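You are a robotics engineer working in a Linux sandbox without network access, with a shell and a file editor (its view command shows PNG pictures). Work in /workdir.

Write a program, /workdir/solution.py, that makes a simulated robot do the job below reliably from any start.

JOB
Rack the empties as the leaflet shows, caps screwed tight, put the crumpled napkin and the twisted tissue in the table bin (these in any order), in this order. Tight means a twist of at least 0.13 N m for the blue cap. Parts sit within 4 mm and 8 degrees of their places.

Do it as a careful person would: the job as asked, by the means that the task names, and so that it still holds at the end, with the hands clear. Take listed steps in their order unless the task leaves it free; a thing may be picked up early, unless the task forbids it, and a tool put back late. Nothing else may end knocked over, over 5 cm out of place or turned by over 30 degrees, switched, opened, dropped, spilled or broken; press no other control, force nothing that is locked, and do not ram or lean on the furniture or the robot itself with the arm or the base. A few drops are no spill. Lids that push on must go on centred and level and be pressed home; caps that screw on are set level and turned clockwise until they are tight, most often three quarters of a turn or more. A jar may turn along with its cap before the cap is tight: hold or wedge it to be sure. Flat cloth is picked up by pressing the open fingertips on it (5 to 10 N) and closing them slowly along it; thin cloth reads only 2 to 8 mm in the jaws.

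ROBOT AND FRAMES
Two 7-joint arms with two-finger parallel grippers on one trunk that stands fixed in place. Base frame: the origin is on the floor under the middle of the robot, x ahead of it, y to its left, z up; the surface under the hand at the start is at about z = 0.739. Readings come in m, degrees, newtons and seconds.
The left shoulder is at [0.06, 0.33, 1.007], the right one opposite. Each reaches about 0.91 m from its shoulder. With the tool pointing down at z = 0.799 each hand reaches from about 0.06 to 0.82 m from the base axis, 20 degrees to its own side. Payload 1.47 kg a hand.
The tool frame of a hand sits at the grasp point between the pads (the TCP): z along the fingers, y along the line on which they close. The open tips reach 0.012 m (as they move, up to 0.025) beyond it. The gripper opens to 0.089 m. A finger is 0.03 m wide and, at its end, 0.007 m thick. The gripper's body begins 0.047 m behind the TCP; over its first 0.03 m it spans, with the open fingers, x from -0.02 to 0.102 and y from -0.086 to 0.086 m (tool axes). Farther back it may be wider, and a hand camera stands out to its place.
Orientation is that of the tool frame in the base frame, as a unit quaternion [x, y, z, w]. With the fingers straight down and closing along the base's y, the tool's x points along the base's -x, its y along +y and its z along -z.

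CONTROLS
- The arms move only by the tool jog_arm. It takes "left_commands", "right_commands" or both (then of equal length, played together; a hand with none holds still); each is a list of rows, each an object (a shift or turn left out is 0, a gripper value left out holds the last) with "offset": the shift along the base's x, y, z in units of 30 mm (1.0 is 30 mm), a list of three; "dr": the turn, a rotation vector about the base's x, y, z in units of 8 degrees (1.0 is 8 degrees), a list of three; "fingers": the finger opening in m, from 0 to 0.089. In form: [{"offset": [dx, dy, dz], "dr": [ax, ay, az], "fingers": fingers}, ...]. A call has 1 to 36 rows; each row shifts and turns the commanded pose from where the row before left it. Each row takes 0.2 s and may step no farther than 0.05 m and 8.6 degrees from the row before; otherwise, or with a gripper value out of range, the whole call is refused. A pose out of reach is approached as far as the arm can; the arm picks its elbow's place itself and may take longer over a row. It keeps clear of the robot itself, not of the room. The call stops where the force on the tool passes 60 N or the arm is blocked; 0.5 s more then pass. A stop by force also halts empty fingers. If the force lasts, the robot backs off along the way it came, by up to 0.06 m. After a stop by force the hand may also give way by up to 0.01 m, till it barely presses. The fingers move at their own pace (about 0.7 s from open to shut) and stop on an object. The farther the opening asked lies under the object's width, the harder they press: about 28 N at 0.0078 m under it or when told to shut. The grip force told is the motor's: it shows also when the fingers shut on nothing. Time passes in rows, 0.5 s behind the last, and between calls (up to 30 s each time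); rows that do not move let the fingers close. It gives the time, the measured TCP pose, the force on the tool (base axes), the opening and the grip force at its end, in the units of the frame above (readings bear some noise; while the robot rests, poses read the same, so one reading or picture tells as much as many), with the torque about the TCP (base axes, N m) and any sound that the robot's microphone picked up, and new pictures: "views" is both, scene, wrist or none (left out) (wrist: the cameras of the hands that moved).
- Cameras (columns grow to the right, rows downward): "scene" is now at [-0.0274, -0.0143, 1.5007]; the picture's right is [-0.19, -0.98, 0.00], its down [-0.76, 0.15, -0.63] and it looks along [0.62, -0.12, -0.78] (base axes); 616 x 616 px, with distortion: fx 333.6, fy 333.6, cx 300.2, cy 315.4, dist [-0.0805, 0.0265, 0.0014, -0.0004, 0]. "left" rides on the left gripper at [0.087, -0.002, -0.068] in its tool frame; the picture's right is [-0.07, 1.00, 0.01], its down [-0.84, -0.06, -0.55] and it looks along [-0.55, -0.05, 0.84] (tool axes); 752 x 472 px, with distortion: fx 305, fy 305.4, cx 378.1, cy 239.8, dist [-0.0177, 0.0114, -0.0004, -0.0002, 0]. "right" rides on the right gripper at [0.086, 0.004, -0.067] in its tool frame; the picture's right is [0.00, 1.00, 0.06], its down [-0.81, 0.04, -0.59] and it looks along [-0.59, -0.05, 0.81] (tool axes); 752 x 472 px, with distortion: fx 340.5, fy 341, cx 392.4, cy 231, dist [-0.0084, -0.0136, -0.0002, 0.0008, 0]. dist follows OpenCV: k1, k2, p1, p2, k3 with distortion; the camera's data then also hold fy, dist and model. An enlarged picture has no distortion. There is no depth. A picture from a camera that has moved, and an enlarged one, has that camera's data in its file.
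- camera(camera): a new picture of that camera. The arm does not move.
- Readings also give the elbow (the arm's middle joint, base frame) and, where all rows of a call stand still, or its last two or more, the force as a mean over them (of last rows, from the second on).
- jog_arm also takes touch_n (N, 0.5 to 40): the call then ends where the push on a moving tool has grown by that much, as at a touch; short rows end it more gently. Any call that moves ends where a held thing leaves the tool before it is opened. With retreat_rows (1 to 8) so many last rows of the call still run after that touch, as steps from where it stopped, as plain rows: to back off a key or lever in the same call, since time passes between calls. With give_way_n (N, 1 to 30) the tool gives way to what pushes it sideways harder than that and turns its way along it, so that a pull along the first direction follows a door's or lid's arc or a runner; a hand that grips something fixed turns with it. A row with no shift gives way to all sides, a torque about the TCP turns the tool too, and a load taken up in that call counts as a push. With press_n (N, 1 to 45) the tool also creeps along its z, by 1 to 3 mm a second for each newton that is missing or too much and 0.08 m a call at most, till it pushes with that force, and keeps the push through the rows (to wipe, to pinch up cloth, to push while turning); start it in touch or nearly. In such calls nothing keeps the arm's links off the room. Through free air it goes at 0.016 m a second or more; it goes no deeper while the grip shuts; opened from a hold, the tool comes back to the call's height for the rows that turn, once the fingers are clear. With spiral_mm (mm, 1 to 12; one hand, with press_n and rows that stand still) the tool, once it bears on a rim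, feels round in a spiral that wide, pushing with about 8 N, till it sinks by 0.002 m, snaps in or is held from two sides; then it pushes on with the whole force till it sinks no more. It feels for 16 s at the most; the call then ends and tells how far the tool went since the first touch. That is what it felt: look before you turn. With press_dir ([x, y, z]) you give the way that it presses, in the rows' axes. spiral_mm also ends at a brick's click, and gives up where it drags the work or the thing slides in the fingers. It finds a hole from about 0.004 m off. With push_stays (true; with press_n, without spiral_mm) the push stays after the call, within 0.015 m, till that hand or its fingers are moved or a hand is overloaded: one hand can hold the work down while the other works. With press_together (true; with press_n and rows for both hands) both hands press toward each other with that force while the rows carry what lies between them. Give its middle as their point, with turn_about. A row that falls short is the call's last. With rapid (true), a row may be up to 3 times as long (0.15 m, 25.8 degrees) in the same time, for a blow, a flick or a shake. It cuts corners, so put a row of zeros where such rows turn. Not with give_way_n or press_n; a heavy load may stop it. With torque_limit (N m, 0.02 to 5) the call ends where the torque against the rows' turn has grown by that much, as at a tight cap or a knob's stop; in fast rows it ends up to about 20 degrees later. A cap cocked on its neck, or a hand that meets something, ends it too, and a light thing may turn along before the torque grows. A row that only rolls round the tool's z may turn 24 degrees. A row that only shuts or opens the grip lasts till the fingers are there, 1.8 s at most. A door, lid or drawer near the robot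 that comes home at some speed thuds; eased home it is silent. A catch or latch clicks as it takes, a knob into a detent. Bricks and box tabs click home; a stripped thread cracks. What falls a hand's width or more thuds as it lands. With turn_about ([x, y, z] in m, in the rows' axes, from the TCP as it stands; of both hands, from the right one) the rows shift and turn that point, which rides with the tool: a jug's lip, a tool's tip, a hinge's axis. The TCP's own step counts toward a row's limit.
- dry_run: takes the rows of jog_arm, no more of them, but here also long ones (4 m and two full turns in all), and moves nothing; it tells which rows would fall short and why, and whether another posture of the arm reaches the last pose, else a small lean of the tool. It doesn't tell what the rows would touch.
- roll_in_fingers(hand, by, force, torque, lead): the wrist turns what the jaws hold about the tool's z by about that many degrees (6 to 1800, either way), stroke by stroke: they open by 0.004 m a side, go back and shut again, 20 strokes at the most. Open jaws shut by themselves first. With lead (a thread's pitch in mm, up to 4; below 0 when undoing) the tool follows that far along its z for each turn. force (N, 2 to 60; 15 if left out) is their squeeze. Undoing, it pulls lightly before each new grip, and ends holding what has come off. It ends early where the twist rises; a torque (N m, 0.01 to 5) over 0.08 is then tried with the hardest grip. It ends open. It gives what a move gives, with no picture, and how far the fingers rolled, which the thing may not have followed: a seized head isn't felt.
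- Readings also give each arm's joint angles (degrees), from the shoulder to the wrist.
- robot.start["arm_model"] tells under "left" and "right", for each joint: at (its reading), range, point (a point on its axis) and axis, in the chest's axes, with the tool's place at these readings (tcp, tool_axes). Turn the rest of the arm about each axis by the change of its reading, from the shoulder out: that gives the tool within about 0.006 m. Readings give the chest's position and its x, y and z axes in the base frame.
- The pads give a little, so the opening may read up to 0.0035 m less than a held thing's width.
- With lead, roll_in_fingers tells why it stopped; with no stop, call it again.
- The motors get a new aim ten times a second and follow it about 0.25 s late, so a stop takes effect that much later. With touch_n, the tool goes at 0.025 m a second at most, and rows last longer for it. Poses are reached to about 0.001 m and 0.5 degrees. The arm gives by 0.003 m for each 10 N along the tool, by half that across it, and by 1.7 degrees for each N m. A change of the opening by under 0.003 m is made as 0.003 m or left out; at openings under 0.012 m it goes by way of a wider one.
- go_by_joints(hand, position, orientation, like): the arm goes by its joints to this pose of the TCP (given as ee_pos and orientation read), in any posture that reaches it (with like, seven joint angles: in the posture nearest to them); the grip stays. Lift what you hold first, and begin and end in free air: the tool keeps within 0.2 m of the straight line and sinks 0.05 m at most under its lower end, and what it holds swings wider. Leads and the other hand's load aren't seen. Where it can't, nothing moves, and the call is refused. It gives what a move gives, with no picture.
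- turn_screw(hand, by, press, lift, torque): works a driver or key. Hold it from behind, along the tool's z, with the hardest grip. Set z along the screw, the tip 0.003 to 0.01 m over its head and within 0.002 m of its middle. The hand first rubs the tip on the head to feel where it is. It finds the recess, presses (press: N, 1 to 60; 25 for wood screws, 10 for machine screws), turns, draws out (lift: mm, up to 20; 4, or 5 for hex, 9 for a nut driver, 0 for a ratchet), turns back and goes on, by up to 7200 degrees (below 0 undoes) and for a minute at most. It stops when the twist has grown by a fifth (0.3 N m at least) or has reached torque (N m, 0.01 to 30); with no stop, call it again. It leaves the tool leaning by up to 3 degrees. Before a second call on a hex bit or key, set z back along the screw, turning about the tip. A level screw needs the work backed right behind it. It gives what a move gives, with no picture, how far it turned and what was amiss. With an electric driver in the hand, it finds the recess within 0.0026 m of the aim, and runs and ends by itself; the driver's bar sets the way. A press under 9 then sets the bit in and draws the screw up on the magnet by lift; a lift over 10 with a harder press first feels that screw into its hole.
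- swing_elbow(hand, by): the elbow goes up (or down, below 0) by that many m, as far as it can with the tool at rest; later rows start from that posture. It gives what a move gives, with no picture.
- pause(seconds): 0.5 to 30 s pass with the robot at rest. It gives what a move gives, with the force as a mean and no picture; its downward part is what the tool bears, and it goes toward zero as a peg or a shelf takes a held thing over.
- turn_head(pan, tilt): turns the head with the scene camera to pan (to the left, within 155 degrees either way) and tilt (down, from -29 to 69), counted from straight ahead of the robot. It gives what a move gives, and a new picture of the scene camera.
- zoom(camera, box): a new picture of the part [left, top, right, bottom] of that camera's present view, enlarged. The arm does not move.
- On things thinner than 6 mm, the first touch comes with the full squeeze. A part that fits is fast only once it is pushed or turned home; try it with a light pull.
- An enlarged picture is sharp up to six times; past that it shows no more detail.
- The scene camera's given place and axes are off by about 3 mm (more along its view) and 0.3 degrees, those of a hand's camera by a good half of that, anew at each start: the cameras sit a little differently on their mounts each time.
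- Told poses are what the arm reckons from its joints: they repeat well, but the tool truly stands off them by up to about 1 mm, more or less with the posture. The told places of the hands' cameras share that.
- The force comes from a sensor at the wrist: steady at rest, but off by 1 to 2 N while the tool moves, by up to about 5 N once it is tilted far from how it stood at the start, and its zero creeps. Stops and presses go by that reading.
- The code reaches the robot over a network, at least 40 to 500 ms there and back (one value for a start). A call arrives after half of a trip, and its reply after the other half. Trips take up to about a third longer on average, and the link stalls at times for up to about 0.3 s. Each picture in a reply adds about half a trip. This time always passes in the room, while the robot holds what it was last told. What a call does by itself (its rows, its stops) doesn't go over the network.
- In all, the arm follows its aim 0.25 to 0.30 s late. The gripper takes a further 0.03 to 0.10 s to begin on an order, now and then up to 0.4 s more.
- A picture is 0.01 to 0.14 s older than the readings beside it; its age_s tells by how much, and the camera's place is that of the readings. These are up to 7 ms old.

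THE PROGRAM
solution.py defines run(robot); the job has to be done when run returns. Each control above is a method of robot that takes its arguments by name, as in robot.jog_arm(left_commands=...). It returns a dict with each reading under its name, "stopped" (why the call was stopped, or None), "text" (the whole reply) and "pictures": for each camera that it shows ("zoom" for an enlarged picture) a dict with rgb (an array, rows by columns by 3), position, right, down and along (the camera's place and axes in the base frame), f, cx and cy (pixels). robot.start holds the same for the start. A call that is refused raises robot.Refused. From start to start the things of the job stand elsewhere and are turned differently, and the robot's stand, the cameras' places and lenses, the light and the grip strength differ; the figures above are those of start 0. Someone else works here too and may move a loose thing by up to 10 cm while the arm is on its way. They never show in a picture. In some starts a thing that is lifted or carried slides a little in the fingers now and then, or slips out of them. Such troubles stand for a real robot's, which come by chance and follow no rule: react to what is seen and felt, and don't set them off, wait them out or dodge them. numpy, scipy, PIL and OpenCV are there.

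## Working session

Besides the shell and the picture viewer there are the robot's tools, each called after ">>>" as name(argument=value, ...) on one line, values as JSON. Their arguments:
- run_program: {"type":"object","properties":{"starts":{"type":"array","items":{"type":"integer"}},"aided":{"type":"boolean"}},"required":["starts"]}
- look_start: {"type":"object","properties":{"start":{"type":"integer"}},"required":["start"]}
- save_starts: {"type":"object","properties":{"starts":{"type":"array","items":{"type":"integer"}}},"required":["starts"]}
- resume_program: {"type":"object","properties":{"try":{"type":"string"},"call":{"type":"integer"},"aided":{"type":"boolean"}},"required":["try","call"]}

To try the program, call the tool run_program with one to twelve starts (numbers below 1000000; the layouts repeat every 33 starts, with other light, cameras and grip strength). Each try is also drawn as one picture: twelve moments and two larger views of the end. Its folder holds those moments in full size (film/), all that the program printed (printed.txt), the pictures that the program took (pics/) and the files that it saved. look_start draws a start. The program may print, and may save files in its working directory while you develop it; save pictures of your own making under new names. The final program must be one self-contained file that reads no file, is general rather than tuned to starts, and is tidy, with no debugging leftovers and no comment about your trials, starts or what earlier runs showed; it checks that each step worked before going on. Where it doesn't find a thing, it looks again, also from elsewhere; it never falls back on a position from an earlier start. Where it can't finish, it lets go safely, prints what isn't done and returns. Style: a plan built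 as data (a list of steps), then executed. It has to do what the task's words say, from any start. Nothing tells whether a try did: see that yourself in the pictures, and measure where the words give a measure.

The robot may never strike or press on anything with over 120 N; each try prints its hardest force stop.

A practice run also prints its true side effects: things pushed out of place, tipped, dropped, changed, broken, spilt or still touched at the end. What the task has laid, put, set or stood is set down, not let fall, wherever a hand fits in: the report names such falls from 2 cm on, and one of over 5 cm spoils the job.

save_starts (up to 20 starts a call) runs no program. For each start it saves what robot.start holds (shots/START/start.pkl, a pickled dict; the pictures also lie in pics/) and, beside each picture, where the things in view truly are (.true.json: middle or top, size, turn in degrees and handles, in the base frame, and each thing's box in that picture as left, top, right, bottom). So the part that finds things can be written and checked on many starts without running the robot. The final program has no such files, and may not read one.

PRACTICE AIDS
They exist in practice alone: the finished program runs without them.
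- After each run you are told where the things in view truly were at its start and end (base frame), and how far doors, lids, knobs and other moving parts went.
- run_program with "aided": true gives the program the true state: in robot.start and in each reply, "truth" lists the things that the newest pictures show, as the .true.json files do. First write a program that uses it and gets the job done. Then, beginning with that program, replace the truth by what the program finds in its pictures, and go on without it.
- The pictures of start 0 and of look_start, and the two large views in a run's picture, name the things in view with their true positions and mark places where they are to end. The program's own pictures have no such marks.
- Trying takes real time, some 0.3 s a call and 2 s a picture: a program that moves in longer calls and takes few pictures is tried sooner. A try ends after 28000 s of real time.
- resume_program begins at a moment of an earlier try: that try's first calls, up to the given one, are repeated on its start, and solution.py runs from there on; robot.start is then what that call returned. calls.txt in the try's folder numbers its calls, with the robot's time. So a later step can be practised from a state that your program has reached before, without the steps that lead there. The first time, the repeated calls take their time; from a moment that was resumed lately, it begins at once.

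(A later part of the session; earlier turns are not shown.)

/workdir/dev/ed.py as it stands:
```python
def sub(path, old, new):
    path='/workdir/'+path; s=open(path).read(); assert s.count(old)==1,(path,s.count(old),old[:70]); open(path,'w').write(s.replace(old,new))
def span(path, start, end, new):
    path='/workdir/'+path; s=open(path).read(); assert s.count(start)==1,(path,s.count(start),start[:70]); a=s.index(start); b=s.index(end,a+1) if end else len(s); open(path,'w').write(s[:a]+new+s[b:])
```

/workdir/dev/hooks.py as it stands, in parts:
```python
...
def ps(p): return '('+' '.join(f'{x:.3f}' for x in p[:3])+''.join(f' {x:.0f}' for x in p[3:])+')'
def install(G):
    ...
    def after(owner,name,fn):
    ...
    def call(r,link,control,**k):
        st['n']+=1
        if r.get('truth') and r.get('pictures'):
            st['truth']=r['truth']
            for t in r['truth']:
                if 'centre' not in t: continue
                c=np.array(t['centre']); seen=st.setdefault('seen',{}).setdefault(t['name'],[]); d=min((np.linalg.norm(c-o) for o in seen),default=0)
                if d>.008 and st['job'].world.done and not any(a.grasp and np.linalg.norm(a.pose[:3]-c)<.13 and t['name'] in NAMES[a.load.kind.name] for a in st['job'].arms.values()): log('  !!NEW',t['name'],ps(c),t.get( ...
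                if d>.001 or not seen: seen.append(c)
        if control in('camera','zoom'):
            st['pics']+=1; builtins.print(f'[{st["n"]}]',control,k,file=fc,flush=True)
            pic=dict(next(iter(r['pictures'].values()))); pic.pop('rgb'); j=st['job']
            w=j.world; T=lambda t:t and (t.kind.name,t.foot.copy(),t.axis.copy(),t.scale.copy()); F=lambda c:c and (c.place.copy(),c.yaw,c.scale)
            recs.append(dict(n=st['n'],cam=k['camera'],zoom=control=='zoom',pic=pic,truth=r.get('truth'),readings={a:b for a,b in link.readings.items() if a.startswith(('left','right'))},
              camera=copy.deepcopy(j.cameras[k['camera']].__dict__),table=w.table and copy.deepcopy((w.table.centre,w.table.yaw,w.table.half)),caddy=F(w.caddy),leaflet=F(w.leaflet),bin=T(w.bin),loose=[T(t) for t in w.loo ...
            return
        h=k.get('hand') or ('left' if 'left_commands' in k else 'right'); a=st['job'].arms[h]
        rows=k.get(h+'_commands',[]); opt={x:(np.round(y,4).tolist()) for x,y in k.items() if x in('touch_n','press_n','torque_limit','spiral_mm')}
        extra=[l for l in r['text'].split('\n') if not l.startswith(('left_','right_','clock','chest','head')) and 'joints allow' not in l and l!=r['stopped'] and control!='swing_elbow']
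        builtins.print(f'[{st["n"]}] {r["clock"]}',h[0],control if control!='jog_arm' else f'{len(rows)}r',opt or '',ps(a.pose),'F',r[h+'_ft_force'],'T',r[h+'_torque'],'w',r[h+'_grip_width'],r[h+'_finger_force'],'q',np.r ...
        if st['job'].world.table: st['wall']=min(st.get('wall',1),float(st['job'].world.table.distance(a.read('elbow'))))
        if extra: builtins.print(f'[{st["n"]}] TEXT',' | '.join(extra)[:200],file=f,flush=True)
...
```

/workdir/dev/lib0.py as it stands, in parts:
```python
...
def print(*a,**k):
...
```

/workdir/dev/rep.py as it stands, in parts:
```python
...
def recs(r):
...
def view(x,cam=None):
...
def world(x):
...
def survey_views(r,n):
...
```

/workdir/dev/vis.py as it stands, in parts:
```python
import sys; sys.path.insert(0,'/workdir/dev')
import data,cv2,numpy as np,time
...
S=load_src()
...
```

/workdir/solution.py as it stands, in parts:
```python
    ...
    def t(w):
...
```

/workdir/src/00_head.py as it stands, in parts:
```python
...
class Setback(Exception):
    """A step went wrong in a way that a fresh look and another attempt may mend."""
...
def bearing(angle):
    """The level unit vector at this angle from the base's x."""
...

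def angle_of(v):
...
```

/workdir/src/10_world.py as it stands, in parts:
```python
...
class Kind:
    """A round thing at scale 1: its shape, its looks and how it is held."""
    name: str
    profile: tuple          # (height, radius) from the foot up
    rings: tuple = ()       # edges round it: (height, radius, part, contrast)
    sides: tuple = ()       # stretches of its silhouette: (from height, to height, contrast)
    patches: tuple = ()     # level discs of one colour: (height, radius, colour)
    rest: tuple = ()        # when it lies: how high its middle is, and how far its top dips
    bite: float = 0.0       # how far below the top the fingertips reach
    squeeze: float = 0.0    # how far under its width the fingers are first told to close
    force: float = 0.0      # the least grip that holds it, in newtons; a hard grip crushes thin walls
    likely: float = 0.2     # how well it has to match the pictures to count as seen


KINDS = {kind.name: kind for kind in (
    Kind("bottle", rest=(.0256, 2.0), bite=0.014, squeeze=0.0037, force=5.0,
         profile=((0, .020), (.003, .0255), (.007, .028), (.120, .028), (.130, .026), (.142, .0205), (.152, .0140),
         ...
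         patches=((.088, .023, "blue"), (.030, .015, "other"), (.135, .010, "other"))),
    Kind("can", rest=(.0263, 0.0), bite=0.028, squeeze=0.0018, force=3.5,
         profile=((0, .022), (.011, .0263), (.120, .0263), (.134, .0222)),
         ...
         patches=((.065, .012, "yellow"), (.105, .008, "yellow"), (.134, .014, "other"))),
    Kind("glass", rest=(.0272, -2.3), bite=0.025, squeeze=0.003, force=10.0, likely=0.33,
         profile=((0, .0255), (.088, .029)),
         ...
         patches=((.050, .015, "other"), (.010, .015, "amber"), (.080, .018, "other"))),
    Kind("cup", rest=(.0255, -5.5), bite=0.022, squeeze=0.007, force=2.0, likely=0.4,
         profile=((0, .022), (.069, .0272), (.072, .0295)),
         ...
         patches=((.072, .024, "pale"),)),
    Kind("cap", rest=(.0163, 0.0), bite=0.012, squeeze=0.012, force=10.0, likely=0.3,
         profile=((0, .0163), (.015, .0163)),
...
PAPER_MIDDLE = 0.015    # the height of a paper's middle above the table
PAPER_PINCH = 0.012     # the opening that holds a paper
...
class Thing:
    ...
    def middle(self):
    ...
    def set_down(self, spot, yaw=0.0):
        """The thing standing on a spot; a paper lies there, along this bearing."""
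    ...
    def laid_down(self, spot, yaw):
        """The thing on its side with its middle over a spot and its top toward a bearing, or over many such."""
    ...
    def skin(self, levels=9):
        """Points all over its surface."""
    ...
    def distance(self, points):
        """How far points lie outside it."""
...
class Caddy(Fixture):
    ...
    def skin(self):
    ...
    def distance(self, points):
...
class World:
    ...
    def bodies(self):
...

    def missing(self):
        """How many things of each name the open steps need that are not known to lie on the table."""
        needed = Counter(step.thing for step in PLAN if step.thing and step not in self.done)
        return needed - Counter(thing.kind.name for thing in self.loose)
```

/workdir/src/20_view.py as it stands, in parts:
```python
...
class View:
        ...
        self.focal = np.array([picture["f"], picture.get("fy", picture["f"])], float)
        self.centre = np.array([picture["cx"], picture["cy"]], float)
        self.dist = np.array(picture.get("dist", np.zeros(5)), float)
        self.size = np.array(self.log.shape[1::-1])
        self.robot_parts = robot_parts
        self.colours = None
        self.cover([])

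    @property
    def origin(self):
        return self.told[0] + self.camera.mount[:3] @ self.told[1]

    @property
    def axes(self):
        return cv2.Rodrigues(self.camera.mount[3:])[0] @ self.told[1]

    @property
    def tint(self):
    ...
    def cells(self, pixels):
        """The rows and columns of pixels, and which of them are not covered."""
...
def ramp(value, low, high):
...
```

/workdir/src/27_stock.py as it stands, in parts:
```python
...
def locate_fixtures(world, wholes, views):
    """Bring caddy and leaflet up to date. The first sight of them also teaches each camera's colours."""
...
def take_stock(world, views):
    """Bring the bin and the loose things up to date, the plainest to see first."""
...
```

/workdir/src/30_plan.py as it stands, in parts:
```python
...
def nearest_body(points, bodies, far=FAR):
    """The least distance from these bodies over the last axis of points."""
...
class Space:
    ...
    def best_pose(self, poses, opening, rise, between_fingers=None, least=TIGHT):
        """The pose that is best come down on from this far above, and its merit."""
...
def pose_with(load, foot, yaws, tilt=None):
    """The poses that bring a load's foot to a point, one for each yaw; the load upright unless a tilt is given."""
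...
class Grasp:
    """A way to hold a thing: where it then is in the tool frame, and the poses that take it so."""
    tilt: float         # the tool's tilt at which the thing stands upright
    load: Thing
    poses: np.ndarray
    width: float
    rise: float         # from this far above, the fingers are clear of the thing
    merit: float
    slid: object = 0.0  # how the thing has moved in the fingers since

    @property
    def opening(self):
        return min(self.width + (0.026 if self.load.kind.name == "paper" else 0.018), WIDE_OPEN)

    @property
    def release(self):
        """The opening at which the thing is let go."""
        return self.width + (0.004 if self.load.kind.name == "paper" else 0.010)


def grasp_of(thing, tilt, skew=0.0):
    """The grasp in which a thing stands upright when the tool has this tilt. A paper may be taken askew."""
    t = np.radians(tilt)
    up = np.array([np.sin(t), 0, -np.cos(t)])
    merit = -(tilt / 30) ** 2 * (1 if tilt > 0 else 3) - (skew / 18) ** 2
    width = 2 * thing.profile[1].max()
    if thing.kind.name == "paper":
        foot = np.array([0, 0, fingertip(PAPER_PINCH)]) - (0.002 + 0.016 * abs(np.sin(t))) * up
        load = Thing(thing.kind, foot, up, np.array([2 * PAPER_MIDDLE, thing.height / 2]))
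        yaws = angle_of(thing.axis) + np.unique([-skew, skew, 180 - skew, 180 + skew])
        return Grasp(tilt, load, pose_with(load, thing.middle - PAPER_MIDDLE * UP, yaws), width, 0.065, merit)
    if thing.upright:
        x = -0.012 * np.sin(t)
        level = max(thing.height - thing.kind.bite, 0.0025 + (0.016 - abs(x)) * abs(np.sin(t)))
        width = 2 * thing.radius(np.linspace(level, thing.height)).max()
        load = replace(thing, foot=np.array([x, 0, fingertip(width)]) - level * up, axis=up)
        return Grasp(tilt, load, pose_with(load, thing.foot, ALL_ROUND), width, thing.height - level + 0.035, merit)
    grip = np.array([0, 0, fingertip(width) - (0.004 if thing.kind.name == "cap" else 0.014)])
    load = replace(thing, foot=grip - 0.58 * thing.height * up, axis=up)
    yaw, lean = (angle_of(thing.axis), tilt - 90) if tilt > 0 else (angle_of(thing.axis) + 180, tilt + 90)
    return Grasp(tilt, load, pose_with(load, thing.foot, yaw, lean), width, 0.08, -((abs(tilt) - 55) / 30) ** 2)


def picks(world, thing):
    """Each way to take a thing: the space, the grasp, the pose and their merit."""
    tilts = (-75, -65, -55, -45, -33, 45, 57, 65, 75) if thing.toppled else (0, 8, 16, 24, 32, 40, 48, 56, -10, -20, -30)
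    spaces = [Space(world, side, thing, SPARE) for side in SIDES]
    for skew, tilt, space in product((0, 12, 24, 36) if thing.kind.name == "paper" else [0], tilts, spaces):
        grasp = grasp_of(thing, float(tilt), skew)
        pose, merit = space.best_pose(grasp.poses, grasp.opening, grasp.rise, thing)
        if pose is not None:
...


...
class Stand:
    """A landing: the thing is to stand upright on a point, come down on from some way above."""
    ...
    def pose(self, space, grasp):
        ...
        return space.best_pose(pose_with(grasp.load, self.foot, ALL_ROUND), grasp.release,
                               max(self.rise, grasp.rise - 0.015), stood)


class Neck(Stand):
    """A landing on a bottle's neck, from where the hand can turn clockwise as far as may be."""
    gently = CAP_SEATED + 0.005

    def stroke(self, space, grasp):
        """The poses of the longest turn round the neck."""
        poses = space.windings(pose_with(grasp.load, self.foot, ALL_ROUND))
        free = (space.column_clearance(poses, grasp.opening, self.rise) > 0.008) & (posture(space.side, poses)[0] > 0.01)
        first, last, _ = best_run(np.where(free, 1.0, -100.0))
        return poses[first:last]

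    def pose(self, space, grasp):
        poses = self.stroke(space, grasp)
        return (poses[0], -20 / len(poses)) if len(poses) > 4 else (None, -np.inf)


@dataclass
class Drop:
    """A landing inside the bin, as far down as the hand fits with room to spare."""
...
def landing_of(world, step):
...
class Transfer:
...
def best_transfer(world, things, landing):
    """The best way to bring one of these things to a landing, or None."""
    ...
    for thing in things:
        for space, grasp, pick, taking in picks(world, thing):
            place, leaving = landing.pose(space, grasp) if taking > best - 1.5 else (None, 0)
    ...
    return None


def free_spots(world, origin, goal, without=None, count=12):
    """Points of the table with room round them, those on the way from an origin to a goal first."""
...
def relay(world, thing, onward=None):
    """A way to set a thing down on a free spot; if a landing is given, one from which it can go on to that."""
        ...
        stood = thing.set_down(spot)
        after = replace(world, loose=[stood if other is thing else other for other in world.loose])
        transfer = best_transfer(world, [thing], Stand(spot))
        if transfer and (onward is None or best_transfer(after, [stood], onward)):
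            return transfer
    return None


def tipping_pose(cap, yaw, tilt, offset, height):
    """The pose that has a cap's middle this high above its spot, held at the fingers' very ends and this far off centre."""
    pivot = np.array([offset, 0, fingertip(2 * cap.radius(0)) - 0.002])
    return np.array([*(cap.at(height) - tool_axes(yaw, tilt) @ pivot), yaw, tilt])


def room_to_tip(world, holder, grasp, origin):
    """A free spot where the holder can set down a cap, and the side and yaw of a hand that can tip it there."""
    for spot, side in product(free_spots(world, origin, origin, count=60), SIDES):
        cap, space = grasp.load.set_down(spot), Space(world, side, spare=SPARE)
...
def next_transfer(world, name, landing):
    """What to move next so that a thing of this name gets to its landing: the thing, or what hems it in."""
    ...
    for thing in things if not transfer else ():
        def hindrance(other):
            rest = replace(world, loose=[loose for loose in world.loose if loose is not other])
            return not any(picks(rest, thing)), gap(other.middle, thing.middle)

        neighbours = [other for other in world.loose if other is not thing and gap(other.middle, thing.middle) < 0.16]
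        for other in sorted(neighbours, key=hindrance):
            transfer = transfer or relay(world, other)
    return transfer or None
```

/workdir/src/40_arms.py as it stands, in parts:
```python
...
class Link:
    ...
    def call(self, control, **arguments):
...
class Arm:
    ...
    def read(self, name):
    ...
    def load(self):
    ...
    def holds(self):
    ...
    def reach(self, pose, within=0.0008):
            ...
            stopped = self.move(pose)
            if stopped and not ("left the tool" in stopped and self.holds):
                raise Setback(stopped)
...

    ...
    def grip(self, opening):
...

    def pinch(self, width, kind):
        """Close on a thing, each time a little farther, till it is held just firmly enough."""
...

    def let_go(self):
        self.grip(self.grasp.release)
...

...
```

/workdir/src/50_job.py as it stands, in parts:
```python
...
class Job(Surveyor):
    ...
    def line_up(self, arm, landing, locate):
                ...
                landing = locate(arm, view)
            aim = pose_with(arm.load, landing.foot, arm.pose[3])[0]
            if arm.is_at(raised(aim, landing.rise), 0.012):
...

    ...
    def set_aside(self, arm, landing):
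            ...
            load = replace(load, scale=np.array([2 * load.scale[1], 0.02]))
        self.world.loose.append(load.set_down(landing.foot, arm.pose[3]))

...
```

```bash
cd /workdir/dev; cat > /tmp/e.py <<'E'
import sys; sys.path.insert(0,'/workdir/dev')
from ed import *
W='src/10_world.py'
span(W,"    squeeze: float = 0.0 ","    likely: float","    squeeze: tuple = ()     # how far under its width the fingers close on it as it stands, and as it lies\n")
sub(W,"squeeze=0.0037, force=5.0,","squeeze=(.0028, .0042),")
sub(W,"squeeze=0.0018, force=3.5,","squeeze=(.0025, .0025),")
sub(W,"squeeze=0.003, force=10.0,","squeeze=(.005, .005),")
sub(W,"squeeze=0.007, force=2.0,","squeeze=(.007, .008),")
sub(W,"squeeze=0.012, force=10.0,","squeeze=(.012, .012),")
A='src/40_arms.py'
span(A,"    @property\n    def holds(self):","    @property\n    def pose",'')
span(A,"    def pinch(self, width, kind):","    def let_go",'''    def holds(self, force=0.4):
        """Whether the fingers press on something with this force. A weak reading is taken again."""
        for _ in range(2):
            if self.read("finger_force") <= force:
                self.link.call("pause", seconds=0.5)
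        return self.read("finger_force") > force

    def pinch(self, grasp):
        """Close on a thing just far enough to hold it, since thin walls keep a dent from more."""
        for extra in (0.0, 0.001, 0.002):
            self.grip(grasp.width - grasp.squeeze - extra)
            if self.holds(1.1):
                return
            self.grip(self.opening + 0.004)
        raise Setback(f"the fingers missed the {grasp.load.kind.name}")

''')
sub(A,'and self.holds):','and self.holds()):')
P='src/30_plan.py'
sub(P,"    width: float\n    rise: float ","    width: float\n    squeeze: float\n    rise: float ")
sub(P,"yaws), width, 0.065, merit)","yaws), width, width - PAPER_PINCH, 0.065, merit)")
sub(P,"        return Grasp(tilt, load, pose_with(load, thing.middle - PAPER_MIDDLE * UP, yaws), width,","        poses = pose_with(load, thing.middle - PAPER_MIDDLE * UP, yaws)\n        return Grasp(tilt, load, poses, width,")
sub(P,"        return Grasp(tilt, load, pose_with(load, thing.foot, ALL_ROUND), width, thing.height - level + 0.035, merit)",
 "        poses = pose_with(load, thing.foot, ALL_ROUND)\n        return Grasp(tilt, load, poses, width, thing.kind.squeeze[0], thing.height - level + 0.035, merit)")
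sub(P,"    return Grasp(tilt, load, pose_with(load, thing.foot, yaw, lean), width, 0.08, -((abs(tilt) - 55) / 30) ** 2)",
 "    poses = pose_with(load, thing.foot, yaw, lean)\n    return Grasp(tilt, load, poses, width, thing.kind.squeeze[1], 0.08, -((abs(tilt) - 55) / 30) ** 2)")
span(P,"def picks(world, thing):","    spaces = [",'''def picks(world, thing, to_stand=True):
    """Each way to take a thing, so as to stand it up or only to move it: the space, the grasp, the pose, their merit."""
    tilts = (0, 8, 16, 24, 32, 40, 48, 56, -10, -20, -30)
    if thing.toppled:
        tilts = (-75, -65, -55, -45, -33, 45, 57, 65, 75) if to_stand else (-105, -90, -75, -60, 75, 90, 105, 120)
''')
sub(P,'''                               max(self.rise, grasp.rise - 0.015), stood)

''','''                               max(self.rise, grasp.rise - 0.015), stood)

    def aim(self, arm):
        """The pose that an arm above it has to go down to."""
        return pose_with(arm.load, self.foot, arm.pose[3])[0]


class Lay(Stand):
    """A landing on which a toppled thing is to lie again."""

    def __init__(self, lying):
        super().__init__(lying.foot)
        self.lying = lying

    def pose(self, space, grasp):
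        return space.best_pose(grasp_of(self.lying, grasp.tilt).poses, grasp.release, grasp.rise, self.lying)

    def aim(self, arm):
        return pose_with(arm.load, self.foot, *arm.pose[3:])[0]

''')
sub(P,"taking in picks(world, thing):","taking in picks(world, thing, not isinstance(landing, Lay)):")
sub(P,'''        after = replace(world, loose=[stood if other is thing else other for other in world.loose])
        transfer = best_transfer(world, [thing], Stand(spot))
        if transfer and (onward is None or best_transfer(after, [stood], onward)):
            return transfer
    return None
''','''        transfer = best_transfer(world, [thing], Stand(spot))
        if transfer and (onward is None or best_transfer(world.after(thing, stood), [stood], onward)):
            return transfer
    return None


def turn_round(world, thing):
    """A way to lay a toppled thing on a free spot, turned so that a hand can stand it up from there."""
    for spot, turn in product(free_spots(world, thing.middle, thing.middle, thing), (0, 60, -60)):
        lying = thing.laid_down(spot, angle_of(spot) + turn)
        transfer = best_transfer(world, [thing], Lay(lying))
        if transfer and relay(world.after(thing, lying), lying):
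            return transfer
    return None
''')
sub(P,'''        def hindrance(other):
            rest = replace(world, loose=[loose for loose in world.loose if loose is not other])
            return not any(picks(rest, thing)), gap(other.middle, thing.middle)

        neighbours = [other for other in world.loose if other is not thing and gap(other.middle, thing.middle) < 0.16]
        for other in sorted(neighbours, key=hindrance):
''','''        transfer = transfer or (thing.toppled and turn_round(world, thing))
        neighbours = [other for other in world.loose if other is not thing and gap(other.middle, thing.middle) < 0.16]
        neighbours.sort(key=lambda other: (not any(picks(world.after(other), thing)), gap(other.middle, thing.middle)))
        for other in neighbours:
''')
sub(W,'''    def missing(self):''','''    def after(self, thing, *moved):
        """The world as it would be with a loose thing taken away, or moved."""
        return replace(self, loose=[other for other in self.loose if other is not thing] + list(moved))

    def missing(self):''')
J='src/50_job.py'
s=open('/workdir/'+J).read()
import re
s=re.sub(r'arm\.holds\b(?!\()','arm.holds()',s)
s=re.sub(r'arm\.pinch\(grasp\.width, [a-z.]+\)','arm.pinch(grasp)',s)
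open('/workdir/'+J,'w').write(s)
sub(J,"aim = pose_with(arm.load, landing.foot, arm.pose[3])[0]","aim = landing.aim(arm)")
sub(J,"self.world.loose.append(load.set_down(landing.foot, arm.pose[3]))","self.world.loose.append(landing.lying if isinstance(landing, Lay) else load.set_down(landing.foot, arm.pose[3]))")
E
python3 /tmp/e.py; cd ..; dev/build; cat src/20_view.py; cat dev/vis.py | head -20
```

```text
2121 solution.py
# ---------------------------------------------------------------------------------------------
# Pictures
# ---------------------------------------------------------------------------------------------

@dataclass
class Camera:
    """What has been learnt about a camera: how it sits on its mount, and how it renders colours."""
    doubt: np.ndarray       # how far the told place may be off, in metres and radians
    mount: np.ndarray = field(default_factory=lambda: np.zeros(6))
    wood: np.ndarray = None
    white: np.ndarray = field(default_factory=lambda: np.zeros(2))


class View:
    """A picture together with its camera's place and lens."""

    def __init__(self, camera, picture, robot_parts=()):
        self.camera = camera
        self.log = np.log(cv2.GaussianBlur(picture["rgb"].astype(np.float32), (0, 0), 0.7) + 6.0)
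        speckle = np.abs(cv2.Laplacian(self.log, -1)).mean(-1)
        self.grain = cv2.medianBlur(cv2.convertScaleAbs(speckle, alpha=500), 21) / 500
        self.told = (np.array(picture["position"], float),
                     np.array([picture[k] for k in ("right", "down", "along")], float))
        self.focal = np.array([picture["f"], picture.get("fy", picture["f"])], float)
        self.centre = np.array([picture["cx"], picture["cy"]], float)
        self.dist = np.array(picture.get("dist", np.zeros(5)), float)
        self.size = np.array(self.log.shape[1::-1])
        self.robot_parts = robot_parts
        self.colours = None
        self.cover([])

    @property
    def origin(self):
        return self.told[0] + self.camera.mount[:3] @ self.told[1]

    @property
    def axes(self):
        return cv2.Rodrigues(self.camera.mount[3:])[0] @ self.told[1]

    @property
    def tint(self):
        """How red and how blue each pixel is against its green, whatever its brightness."""
        return self.log[..., ::2] - self.log[..., 1:2]

    def project(self, points):
        """Pixels of points; what lies behind or far beside the camera lands outside the picture."""
        p = (points - self.origin) @ self.axes.T
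        xy = p[..., :2] / np.maximum(p[..., 2:], 1e-3)
        xy /= np.maximum(np.abs(xy).max(-1, keepdims=True) / 20, 1)
        if self.dist.any():
            k1, k2, p1, p2, k3 = self.dist
            x, y = np.moveaxis(np.clip(xy, -1.6, 1.6), -1, 0)
            r2 = np.minimum(x * x + y * y, 2.4)
            xy = xy * (1 + r2 * (k1 + r2 * (k2 + r2 * k3)))[..., None] + np.stack(
                [2 * p1 * x * y + p2 * (r2 + 2 * x * x), p1 * (r2 + 2 * y * y) + 2 * p2 * x * y], axis=-1)
        return xy * self.focal + self.centre

    def sharpness(self, point):
        """Pixels per metre at a point."""
        return self.focal[0] / max((point - self.origin) @ self.axes[2], 0.03)

    def cover(self, bodies):
        """From now on, leave out the pixels that show the robot or one of these bodies."""
        self.hidden = np.zeros(self.log.shape[:2], np.uint8)
        for points in [*self.robot_parts, *(body.skin() for body in bodies)]:
            points = points[(points - self.origin) @ self.axes[2] > 0.005]
            if len(points) > 2:
                cv2.fillConvexPoly(self.hidden, cv2.convexHull(np.round(self.project(points)).astype(np.int32)), 1)
        self.hidden = cv2.dilate(self.hidden, np.ones((5, 5), np.uint8))
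        self.hidden[[0, 1, -2, -1]] = self.hidden[:, [0, 1, -2, -1]] = 1

    def cover_before(self, body, bodies):
        """Cover those of the bodies that stand between the camera and this one."""
        rays = self.origin + np.linspace(0.2, 0.96, 48)[:, None, None] * (body.skin()[::3] - self.origin)
        self.cover([other for other in bodies if other is not body and other.distance(rays).min() < 0.003])

    def cells(self, pixels):
        """The rows and columns of pixels, and which of them are not covered."""
        u, v = np.moveaxis(np.clip(pixels + 0.5, 0, self.size - 1).astype(int), -1, 0)
        return (v, u), self.hidden[v, u] == 0

    def box_round(self, points):
        """The box for zoom() that shows these points, in the picture's own proportions."""
        pixels = np.clip(self.project(points), 0, self.size)
        low, high = pixels.min(0), pixels.max(0)
        half = self.size / 2 * np.clip(np.max((high - low) / self.size), 1 / 6, 1.0)
        middle = np.clip((low + high) / 2, half, self.size - half)
        return [int(round(v)) for v in (*(middle - half), *(middle + half))]

    def colour(self, name):
        """How much each pixel has of a named colour, from 0 to 1."""
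        if self.colours is None:
            off = self.tint - self.camera.wood
            wood = (np.abs(off).max(-1) < 0.1) & (self.hidden == 0)
            light = self.log[..., 1] - (np.median(self.log[..., 1][wood]) if wood.sum() > 500 else 4.0)
            blue = ramp((self.tint - self.camera.white) @ [-1, 1], 0.05, 0.35)
            grey = ramp(-off[..., 0], 0.15, 0.35)
            pale = ramp(light, 0.35, 0.8) * ramp(-off[..., 0], 0.1, 0.25) * (1 - blue)
            glare = (light > 0.9) & (cv2.morphologyEx(light, cv2.MORPH_GRADIENT, np.ones((5, 5))) < 0.03)
            self.colours = {
                "blue": blue,
                "yellow": ramp(-off[..., 1], 0.35, 0.75),
                "amber": ramp(-off[..., 1], 0.05, 0.22) * ramp(light, 0.0, 0.2),
                "pale": pale,
                "crumpled": pale * (1 - 0.42 * ndimage.maximum_filter(glare, 13)),
                "dark": ramp(-light, -0.5, 0.2) * grey,
                "other": ramp(-off[..., 0], 0.05, 0.16) * ramp(light, -0.15, 0.1),
            }
        return self.colours[name]

    def trace(self, body, reach):
        """A body's edges in this picture: pixels, normals, which can be seen, and how strong an edge of the
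        right contrast there is at each whole pixel up to this reach to both sides."""
        points, directions, contrasts, facing = body.outline(self.origin)
        pixels = self.project(points)
        normals = unit(self.project(points + 1e-3 * directions) - pixels)[..., ::-1] * [1, -1]
        line = pixels[..., None, :] + np.arange(-reach - 2, reach + 3)[:, None] * normals[..., None, :]
        flat = line.reshape(-1, *line.shape[-2:]).astype(np.float32)
        values = np.concatenate([cv2.remap(self.log, part, None, cv2.INTER_LINEAR, borderMode=cv2.BORDER_REPLICATE)
                                 for part in np.array_split(flat, len(flat) // 30000 + 1)]).reshape(*line.shape[:-1], 3)
        step = values[..., 3:-1, :] - values[..., 1:-3, :]
        ridge = values[..., 2:-2, :] - (values[..., 4:, :] + values[..., :-4, :]) / 2
        light = np.exp(values[..., 1] - values[..., 1].max(-1, keepdims=True))
        signed = contrasts[:, :1] * (light[..., 3:-1] - light[..., 1:-3]) + contrasts[:, 1:] * (step @ [-1, 0, 1])
        strength = np.where(contrasts.any(-1, keepdims=True), np.maximum(signed, 0),
                            np.sqrt(np.mean(step ** 2 + ridge ** 2, axis=-1)))
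        cells, shown = self.cells(pixels)
        noise = 1.5 * self.grain[cells][..., None]
        return pixels, normals, facing & shown, np.sqrt(np.maximum(strength ** 2 - noise ** 2, 0))


def ramp(value, low, high):
    return np.clip((value - low) / (high - low), 0, 1)


def colour_share(views, colour, points):
    """The mean of a colour over the last axis of points, held down where little of them is seen."""
    total, seen = 0.0, 0.3 * points.shape[-2]
    for view in views:
        cells, shown = view.cells(view.project(points))
        total, seen = total + (view.colour(colour)[cells] * shown).sum(-1), seen + shown.sum(-1)
    return total / seen


def edge_share(views, body, slack):
    """How much of a body's outline lies on edges, within a slack; and how much of it is seen at all."""
    total, seen = 0.0, 0.0
    for view in views:
        middle = body.outline(view.origin)[0].reshape(-1, 3).mean(0)
        *_, shown, strength = view.trace(body, int(slack * view.sharpness(middle) + 0.5))
        total, seen = total + (ramp(strength.max(-1), 0.04, 0.16) * shown).mean(-1), seen + shown.mean(-1)
    return total / (seen + 0.1), seen


def plainest(views, poses, slack):
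    """The index of that one of a body's many poses for which its edges speak most."""
    share, seen = edge_share(views, poses, slack)
    return np.argmax((share - 0.3) * seen)


def snap(build, start, doubt, views, reaches):
    """Adjust figures, each within about its doubt, till the body built from them lies on the pictures' edges."""
    start, doubt = np.asarray(start, float), np.asarray(doubt, float)
    scaled = np.zeros(len(start))
    for reach in reaches:
        body, matches = build(start + scaled * doubt), []
        for view in views:
            span = int(reach * view.sharpness(body.skin().mean(0))) + 2
            pixels, normals, shown, strength = view.trace(body, span)
            if shown.sum() < 5:
                continue
            peak = 1 + np.argmax((strength * np.exp(-(np.arange(-span, span + 1) / span) ** 2))[:, 1:-1], axis=1)
            before, at, after = (strength[np.arange(len(peak)), peak + k] for k in (-1, 0, 1))
            offset = peak - span + np.clip((after - before) / (2 * np.maximum(2 * at - before - after, 1e-6)), -1, 1)
            weight = shown * ramp(at, 0.03, 0.16) / (0.25 * span)
            matches.append((view, dot(pixels, normals) + offset, normals, weight))

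        def misfit(figures):
            trial = build(start + figures * doubt)
            errors = [weight * (dot(view.project(trial.outline(view.origin)[0]), normals) - target)
                      for view, target, normals, weight in matches]
            errors = np.concatenate([np.zeros(0), *errors])
            return np.concatenate([0.5 * np.sign(errors) * np.sqrt(np.log1p(errors ** 2)), figures])

        scaled = least_squares(misfit, scaled, diff_step=None, xtol=1e-3, ftol=1e-4, max_nfev=12).x
    return build(start + scaled * doubt)


import sys; sys.path.insert(0,'/workdir/dev')
import data,cv2,numpy as np,time
from scipy.spatial.transform import Rotation
from core import load_src
S=load_src()
np.set_printoptions(precision=4,suppress=True,linewidth=200)
def draw(v,bodies,gam=0.75):
    im=(255*(np.clip(np.exp(v.log)-6,0,255)/255)**gam).astype(np.uint8)[:,:,::-1].copy()
    for b in bodies:
        if getattr(b,'kind',None) is not None and not b.kind.rings:
            cv2.polylines(im,[cv2.convexHull(v.project(b.skin()).astype(np.int32))],True,(0,255,0),1); continue
        pts,d,_,f=b.outline(v.origin); px=v.project(pts); f=np.broadcast_to(f,len(px))
        for p in px[f]:
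            if 0<=p[0]<v.size[0] and 0<=p[1]<v.size[1]: im[int(p[1]+.5)%v.size[1],int(p[0]+.5)%v.size[0]]=(0,255,0)
    return im
def cams():
    return {'scene':S.Camera(np.array([.003,.003,.005,.005,.005,.005])),'left':S.Camera(np.array([.0017,.0017,.003,.003,.003,.003])),'right':S.Camera(np.array([.0017,.0017,.003,.003,.003,.003]))}
def views(r):
    C=cams(); out=[]
    link=type('L',(),{})(); link.readings=r['readings']
```

```bash
cd /workdir/dev; cat > /tmp/e.py <<'E'
import sys; sys.path.insert(0,'/workdir/dev')
from ed import *
V='src/20_view.py'
span(V,"        line = pixels[..., None, :]","def ramp(",'''        cells, shown = self.cells(pixels)
        probes = np.concatenate(np.broadcast_arrays(pixels, normals, contrasts), -1, dtype=np.float32).reshape(-1, 3, 2)
        strength = np.vstack([self.edges(*batch.swapaxes(0, 1), reach)
                              for batch in np.array_split(probes, len(probes) // 20000 + 1)]).reshape(*shown.shape, -1)
        noise = 1.5 * self.grain[cells][..., None]
        return pixels, normals, facing & shown, np.sqrt(np.maximum(strength ** 2 - noise ** 2, 0))

    def edges(self, pixels, normals, contrasts, reach):
        """The strength of steps and ridges along a short line through each pixel."""
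        line = pixels[:, None] + np.arange(-reach - 2, reach + 3, dtype=np.float32)[:, None] * normals[:, None]
        values = cv2.remap(self.log, line, None, cv2.INTER_LINEAR, borderMode=cv2.BORDER_REPLICATE)
        step = values[:, 3:-1] - values[:, 1:-3]
        ridge = values[:, 2:-2] - (values[:, 4:] + values[:, :-4]) / 2
        light = np.exp(values[..., 1] - values[..., 1].max(-1, keepdims=True))
        signed = contrasts[:, :1] * (light[:, 3:-1] - light[:, 1:-3]) + contrasts[:, 1:] * (step[..., 2] - step[..., 0])
        return np.where(contrasts.any(-1, keepdims=True), np.maximum(signed, 0),
                        np.sqrt(np.mean(step ** 2 + ridge ** 2, axis=-1)))


''')
sub(V,"21) / 500","21) / np.float32(500)")
E
cat > /tmp/mem.py <<'E'
import sys; sys.path.insert(0,'/workdir/dev')
from rep import *
import resource,time
mb=lambda:resource.getrusage(0).ru_maxrss//1024
R=recs('024_start44'); n=[k for k,x in R.items() if ('survey',) in x.get('tags',[])][1]
vs,w,xs=survey_views('024_start44',n); print('views',mb(),vs[0].size,vs[3].size); t=time.time()
wh=[view(x) for x in xs if not x['zoom']]
w.loose=[]; w.bin=None; w.caddy=None; w.leaflet=None
S.locate_fixtures(w,wh,vs); print('fix',mb(),time.time()-t)
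S.take_stock(w,vs); print('stock',mb(),time.time()-t,[ps(t.middle) for t in w.loose][:5])
E
python3 /tmp/mem.py; python3 /tmp/e.py; python3 /tmp/mem.py
```

```text
views 176 [616 616] [752 472]
fix 347 2.9544477462768555
stock 854 29.086915969848633 ['(0.538 0.183 0.774)', '(0.825 -0.329 0.804)', '(0.550 -0.315 0.764)', '(0.449 0.296 0.822)', '(0.507 0.394 0.755)']
views 162 [616 616] [752 472]
fix 325 2.820604085922241
stock 442 27.448617935180664 ['(0.538 0.183 0.774)', '(0.825 -0.329 0.804)', '(0.550 -0.315 0.764)', '(0.449 0.296 0.822)', '(0.507 0.394 0.755)']
```

```bash
cd /workdir/dev; cat > t_lying.py <<'E'
from rep import *
import time
rng=np.random.default_rng(int(sys.argv[1])); runs=['024_start44','024_start42','024_start49','024_start50','024_start51']
res=[]
def chain(w,step):
    o=[]
    for _ in range(5):
        L=S.landing_of(w,step); tr=S.next_transfer(w,step.thing,L)
        if tr is None: return o+['NONE']
        o.append(f'{tr.thing.kind.name[:3]}{tr.side[0]}{tr.grasp.tilt:.0f}{type(tr.landing).__name__[0]}')
        if tr.landing is L: return o
        w=w.after(tr.thing,tr.landing.lying if isinstance(tr.landing,S.Lay) else tr.thing.set_down(tr.landing.foot))
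    return o+['LONG']
if sys.argv[1]=='0': print(chain(world(recs(runs[0])[480]),S.PLAN[8]))
for i in range(int(sys.argv[2])):
    r=runs[i%len(runs)]; k=[3,6,8][rng.integers(3)]; step=S.PLAN[k]
    x=[x for x in recs(r).values() if len(x['done'])==k and not any(x['loads'].values())][0]; w=world(x)
    th=[t for t in w.loose if t.kind.name==step.thing][0]
    while 1:
        spot=np.array([*(th.middle[:2]+rng.normal(0,.08,2)),w.level]); ly=th.laid_down(spot,rng.uniform(0,360))
        d=spot-w.table.centre
        if abs(d@S.bearing(w.table.yaw))<w.table.half[0]-.02 and abs(d@S.bearing(w.table.yaw+90))<w.table.half[1]-.04 and S.nearest_body(ly.skin(),[b for b in w.bodies() if b is not th])>0: break
    t=time.time(); o=chain(w.after(th,ly),step); res.append(o[-1] not in('NONE','LONG'))
    if len(o)!=2 or not res[-1]: print(r[-2:],ps(spot),round(S.angle_of(ly.axis)),f'r{min(S.gap(spot,s) for s in S.SHOULDER.values()):.2f} wall{w.table.distance(spot):.2f} near{S.nearest_body(ly.skin(),[b for b in w.bodies() if b is not th],.1):.3f}',*o,f'{time.time()-t:.0f}s')
print(sum(res),len(res))
E
(python3 t_lying.py 0 40 > /tmp/o0 2>&1 & python3 t_lying.py 1 40 > /tmp/o1 2>&1; wait); cat /tmp/o0 /tmp/o1
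```

```text
['glar-90L', 'glar65S', 'glal0S']
50 (0.808 -0.606 0.746) 12 r0.80 wall0.11 near0.100 glar120L glar65S glar0S 3s
50 (0.710 0.426 0.746) -171 r0.66 wall1.14 near0.098 canl-75L canl65S canr16S 4s
51 (0.556 -0.222 0.736) 82 r0.51 wall0.52 near0.017 NONE 3s
50 (0.628 0.330 0.746) 146 r0.57 wall1.05 near0.003 papr8S NONE 18s
42 (0.658 -0.071 0.735) -2 r0.65 wall0.46 near0.011 canr0S NONE 6s
51 (0.946 0.294 0.736) -26 r0.89 wall1.12 near0.100 NONE 2s
50 (0.845 -0.341 0.746) 96 r0.79 wall0.37 near0.083 NONE 3s
51 (0.970 0.088 0.736) 15 r0.94 wall0.93 near0.010 NONE 3s
44 (0.876 -0.509 0.739) 10 r0.84 wall0.09 near0.100 NONE 3s
50 (0.790 0.476 0.746) -12 r0.74 wall1.19 near0.100 canl105L canl65S canr16S 4s
51 (0.614 -0.469 0.736) 87 r0.57 wall0.30 near0.025 botr90L botr57S botr8S 2s
49 (0.482 -0.206 0.738) -61 r0.44 wall0.43 near0.042 canl105L canr65S canr0S 3s
44 (0.825 -0.448 0.739) 21 r0.77 wall0.15 near0.100 canr120L canr65S canr0S 3s
33 40
44 (0.892 -0.303 0.739) -18 r0.83 wall0.29 near0.019 NONE 3s
42 (0.786 -0.096 0.735) -62 r0.76 wall0.41 near0.037 cupr32S NONE 5s
50 (0.766 0.324 0.746) -76 r0.71 wall1.04 near0.011 canl-105L canl65S canr16S 6s
49 (0.530 -0.293 0.738) -170 r0.47 wall0.34 near0.015 botr-90L botr75S botr8S 2s
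50 (0.818 -0.411 0.746) -53 r0.76 wall0.30 near0.100 glar120L glar65S glar0S 3s
51 (0.845 0.184 0.736) -58 r0.80 wall0.99 near0.040 NONE 2s
44 (0.834 -0.326 0.739) 53 r0.77 wall0.27 near0.065 NONE 2s
42 (0.761 -0.061 0.735) -77 r0.75 wall0.45 near0.001 NONE 2s
49 (0.696 -0.411 0.738) 29 r0.64 wall0.21 near0.100 glar90L glar65S glar16S 3s
42 (0.732 -0.071 0.735) -13 r0.72 wall0.45 near0.018 canr105L canr65S canl16S 3s
49 (0.414 -0.286 0.738) 9 r0.36 wall0.36 near0.049 botr90L botr75S botr8S 2s
51 (0.570 -0.159 0.736) 64 r0.54 wall0.59 near0.015 NONE 3s
44 (0.817 -0.384 0.739) 93 r0.76 wall0.21 near0.100 NONE 2s
42 (0.444 0.306 0.735) 164 r0.39 wall0.86 near0.018 glal-90L glar75S glal8S 3s
51 (0.859 0.162 0.736) -10 r0.82 wall0.97 near0.019 NONE 2s
51 (0.916 0.143 0.736) -129 r0.88 wall0.97 near0.040 NONE 2s
31 40
```

```bash
cd /workdir; python3 - <<'E'
s=open('dev/hooks.py').read()
s=s.replace("h=k.get('hand') or ('left' if 'left_commands' in k else 'right');","h=st['h']=k.get('hand') or ('left' if 'left_commands' in k else 'right' if 'right_commands' in k else st.get('h','left'));")
open('dev/hooks.py','w').write(s)
E
dev/build; python3 -m pyflakes solution.py
```

```text
2125 solution.py
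python3.13: No module named pyflakes
```

>>> run_program(starts=[34,44,46,47,49,52], aided=true)

```text
start 34: the program ran to its end; ended at 1109 s after 712 calls; force stops 0; side effects: clr can broken; picture: runs/036_start34/film.png
truly, at the start (base frame, m): drained bottle middle [0.591, -0.487, 0.813], turned -122.0 degrees; drained bottle middle [0.442, -0.469, 0.755], turned 143.0 degrees; drained can middle [0.819, 0.201, 0.795], turned -18.0 degrees; used tumbler middle [0.594, -0.376, 0.773], turned 46.0 degrees; used tumbler middle [0.465, -0.612, 0.773], turned -8.0 degrees; paper cup middle [0.421, 0.142, 0.765], turned 53.0 degrees; blue cap middle [0.449, -0.325, 0.737], turned 175.0 degrees; blue cap middle [0.52, 0.083, 0.737], turned 163.0 degrees; crumpled napkin middle [0.506, 0.261, 0.744]; twisted tissue middle [0.51, 0.137, 0.742]; table bin middle [0.64, 0.123, 0.795], turned -85.0 degrees; clearing caddy middle [0.606, -0.155, 0.749], turned -121.0 degrees
truly, at the end (base frame, m): drained bottle middle [0.69, -0.102, 0.819], turned -115.0 degrees; drained bottle middle [0.644, -0.177, 0.819], turned 173.0 degrees; drained can middle [0.601, -0.251, 0.801], turned 73.0 degrees; used tumbler middle [0.575, -0.136, 0.779], turned 166.0 degrees; used tumbler middle [0.619, -0.06, 0.779], turned 32.0 degrees; paper cup middle [0.531, -0.211, 0.771], turned 2.0 degrees; blue cap middle [0.69, -0.102, 0.898], turned 135.0 degrees; blue cap middle [0.644, -0.177, 0.898], turned 47.0 degrees; crumpled napkin middle [0.608, 0.106, 0.753]; table bin top [0.64, 0.123, 0.736], turned -85.0 degrees; twisted tissue middle [0.662, 0.143, 0.746]

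start 44: the program ran to its end; ended at 768 s after 488 calls; force stops 0; side effects: none; picture: runs/036_start44/film.png
truly, at the start (base frame, m): drained bottle middle [0.448, 0.297, 0.822], turned 16.0 degrees; drained bottle middle [0.55, -0.315, 0.765], turned 178.0 degrees; drained can middle [0.826, -0.329, 0.804], turned -78.0 degrees; used tumbler middle [0.629, -0.474, 0.782], turned 76.0 degrees; used tumbler middle [0.658, -0.358, 0.782], turned 71.0 degrees; paper cup middle [0.537, 0.183, 0.775], turned -164.0 degrees; blue cap middle [0.491, -0.101, 0.748], turned 14.0 degrees; blue cap middle [0.553, -0.165, 0.748], turned 88.0 degrees; crumpled napkin middle [0.502, 0.394, 0.754]; table bin top [0.769, 0.402, 0.747], turned -46.0 degrees; twisted tissue middle [0.536, 0.274, 0.752]; clearing caddy middle [0.681, -0.031, 0.759], turned -112.0 degrees
truly, at the end (base frame, m): drained bottle middle [0.753, 0.032, 0.828], turned -104.0 degrees; drained bottle middle [0.72, -0.047, 0.828], turned -111.0 degrees; drained can middle [0.69, -0.126, 0.81], turned -58.0 degrees; used tumbler middle [0.649, -0.018, 0.788], turned 26.0 degrees; used tumbler middle [0.68, 0.062, 0.788], turned 91.0 degrees; paper cup middle [0.616, -0.097, 0.78], turned 146.0 degrees; blue cap middle [0.753, 0.032, 0.906], turned -116.0 degrees; blue cap middle [0.72, -0.047, 0.906], turned -111.0 degrees; crumpled napkin middle [0.768, 0.416, 0.761]; twisted tissue middle [0.788, 0.392, 0.759]

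start 46: the program ran to its end; ended at 929 s after 571 calls; force stops 0; side effects: none; picture: runs/036_start46/film.png
truly, at the start (base frame, m): drained bottle middle [0.583, -0.762, 0.835], turned -20.0 degrees; drained bottle middle [0.354, -0.562, 0.772], turned 127.0 degrees; drained can middle [0.441, -0.296, 0.815], turned 42.0 degrees; used tumbler middle [0.571, -0.197, 0.791], turned 131.0 degrees; used tumbler middle [0.875, -0.089, 0.791], turned 101.0 degrees; paper cup middle [0.442, -0.714, 0.783], turned -34.0 degrees; blue cap middle [0.469, -0.229, 0.753], turned 132.0 degrees; blue cap middle [0.455, -0.6, 0.753], turned -61.0 degrees; crumpled napkin middle [0.721, -0.003, 0.759]; twisted tissue middle [0.665, -0.114, 0.757]; clearing caddy middle [0.589, -0.409, 0.766], turned -128.0 degrees; leaflet middle [0.826, -0.518, 0.888], turned -135.0 degrees; table bin middle [0.739, -0.208, 0.811], turned 79.0 degrees
truly, at the end (base frame, m): drained bottle middle [0.686, -0.365, 0.841], turned -7.0 degrees; drained bottle middle [0.629, -0.438, 0.841], turned 109.0 degrees; drained can middle [0.568, -0.511, 0.821], turned 32.0 degrees; used tumbler middle [0.616, -0.311, 0.797], turned 120.0 degrees; used tumbler middle [0.558, -0.384, 0.797], turned -8.0 degrees; paper cup middle [0.501, -0.459, 0.789], turned 17.0 degrees; blue cap middle [0.629, -0.438, 0.926], turned 9.0 degrees; blue cap middle [0.686, -0.365, 0.926], turned 43.0 degrees; crumpled napkin middle [0.745, -0.215, 0.766]; twisted tissue middle [0.738, -0.174, 0.761]

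start 47: the program ran to its end; ended at 765 s after 425 calls; force stops 0; side effects: none; picture: runs/036_start47/film.png
truly, at the start (base frame, m): drained bottle middle [0.499, -0.312, 0.814], turned -10.0 degrees; drained bottle middle [0.431, -0.463, 0.755], turned 140.0 degrees; drained can middle [0.65, -0.478, 0.796], turned 92.0 degrees; used tumbler middle [0.674, 0.101, 0.773], turned 115.0 degrees; used tumbler middle [0.568, -0.639, 0.773], turned 19.0 degrees; paper cup middle [0.591, -0.061, 0.766], turned 144.0 degrees; blue cap middle [0.451, -0.163, 0.737], turned -100.0 degrees; blue cap middle [0.413, -0.295, 0.737], turned -171.0 degrees; crumpled napkin middle [0.6, 0.145, 0.744]; table bin top [0.808, -0.012, 0.736], turned -22.0 degrees; twisted tissue middle [0.594, 0.02, 0.742]
truly, at the end (base frame, m): drained bottle middle [0.695, -0.154, 0.82], turned -21.0 degrees; drained bottle middle [0.729, -0.236, 0.82], turned 56.0 degrees; drained can middle [0.761, -0.318, 0.802], turned 82.0 degrees; used tumbler middle [0.653, -0.266, 0.779], turned 55.0 degrees; used tumbler middle [0.618, -0.186, 0.779], turned -19.0 degrees; paper cup middle [0.686, -0.349, 0.771], turned 89.0 degrees; blue cap middle [0.695, -0.154, 0.9], turned -143.0 degrees; blue cap middle [0.729, -0.236, 0.9], turned 156.0 degrees; crumpled napkin middle [0.826, -0.011, 0.75]; twisted tissue middle [0.813, 0.018, 0.746]

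start 49: the program ran to its end; ended at 794 s after 442 calls; force stops 0; side effects: none; picture: runs/036_start49/film.png
truly, at the start (base frame, m): drained bottle middle [0.689, -0.291, 0.825], turned 62.0 degrees; drained bottle middle [0.476, -0.345, 0.764], turned 174.0 degrees; drained can middle [0.455, -0.178, 0.806], turned 176.0 degrees; used tumbler middle [0.59, -0.21, 0.783], turned 9.0 degrees; used tumbler middle [0.635, -0.371, 0.783], turned -3.0 degrees; paper cup middle [0.615, 0.402, 0.775], turned 30.0 degrees; blue cap middle [0.432, 0.034, 0.746], turned 5.0 degrees; blue cap middle [0.427, 0.196, 0.746], turned -42.0 degrees; crumpled napkin middle [0.44, 0.373, 0.752]; twisted tissue middle [0.476, 0.254, 0.75]; table bin middle [0.654, 0.22, 0.803], turned -66.0 degrees; clearing caddy middle [0.637, -0.014, 0.759], turned -100.0 degrees
truly, at the end (base frame, m): drained bottle middle [0.697, 0.068, 0.831], turned 60.0 degrees; drained bottle middle [0.681, -0.022, 0.831], turned -148.0 degrees; drained can middle [0.667, -0.111, 0.812], turned -174.0 degrees; used tumbler middle [0.615, 0.08, 0.789], turned 30.0 degrees; used tumbler middle [0.6, -0.008, 0.789], turned 27.0 degrees; paper cup middle [0.584, -0.097, 0.781], turned -38.0 degrees; blue cap middle [0.697, 0.068, 0.913], turned -100.0 degrees; blue cap middle [0.681, -0.022, 0.913], turned 166.0 degrees; crumpled napkin middle [0.621, 0.213, 0.763]; table bin top [0.654, 0.22, 0.744], turned -66.0 degrees; twisted tissue middle [0.669, 0.236, 0.755]

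start 52: the program ran to its end; ended at 808 s after 383 calls; force stops 0; side effects: none; picture: runs/036_start52/film.png
truly, at the start (base frame, m): drained bottle middle [0.79, 0.042, 0.819], turned 53.0 degrees; drained bottle middle [0.574, -0.327, 0.761], turned 139.0 degrees; drained can middle [0.45, -0.084, 0.801], turned -43.0 degrees; used tumbler middle [0.428, 0.258, 0.779], turned -126.0 degrees; used tumbler middle [0.793, -0.239, 0.779], turned 69.0 degrees; paper cup middle [0.469, 0.476, 0.771], turned -154.0 degrees; blue cap middle [0.605, -0.23, 0.744], turned -93.0 degrees; blue cap middle [0.47, 0.132, 0.744], turned 48.0 degrees; crumpled napkin middle [0.472, 0.392, 0.75]; table bin top [0.649, 0.296, 0.743], turned 115.0 degrees; twisted tissue middle [0.506, 0.272, 0.748]; clearing caddy middle [0.611, -0.013, 0.756], turned -101.0 degrees; table bin middle [0.649, 0.296, 0.805], turned 115.0 degrees
truly, at the end (base frame, m): drained bottle middle [0.671, 0.064, 0.825], turned 33.0 degrees; drained bottle middle [0.653, -0.019, 0.825], turned 114.0 degrees; drained can middle [0.637, -0.106, 0.807], turned -43.0 degrees; used tumbler middle [0.591, 0.079, 0.785], turned -166.0 degrees; used tumbler middle [0.575, -0.007, 0.785], turned 99.0 degrees; paper cup middle [0.559, -0.091, 0.777], turned 126.0 degrees; blue cap middle [0.653, -0.019, 0.903], turned -36.0 degrees; blue cap middle [0.671, 0.064, 0.903], turned 94.0 degrees; crumpled napkin middle [0.632, 0.268, 0.756]; table bin top [0.649, 0.296, 0.743], turned 115.0 degrees; twisted tissue middle [0.658, 0.309, 0.756]
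```

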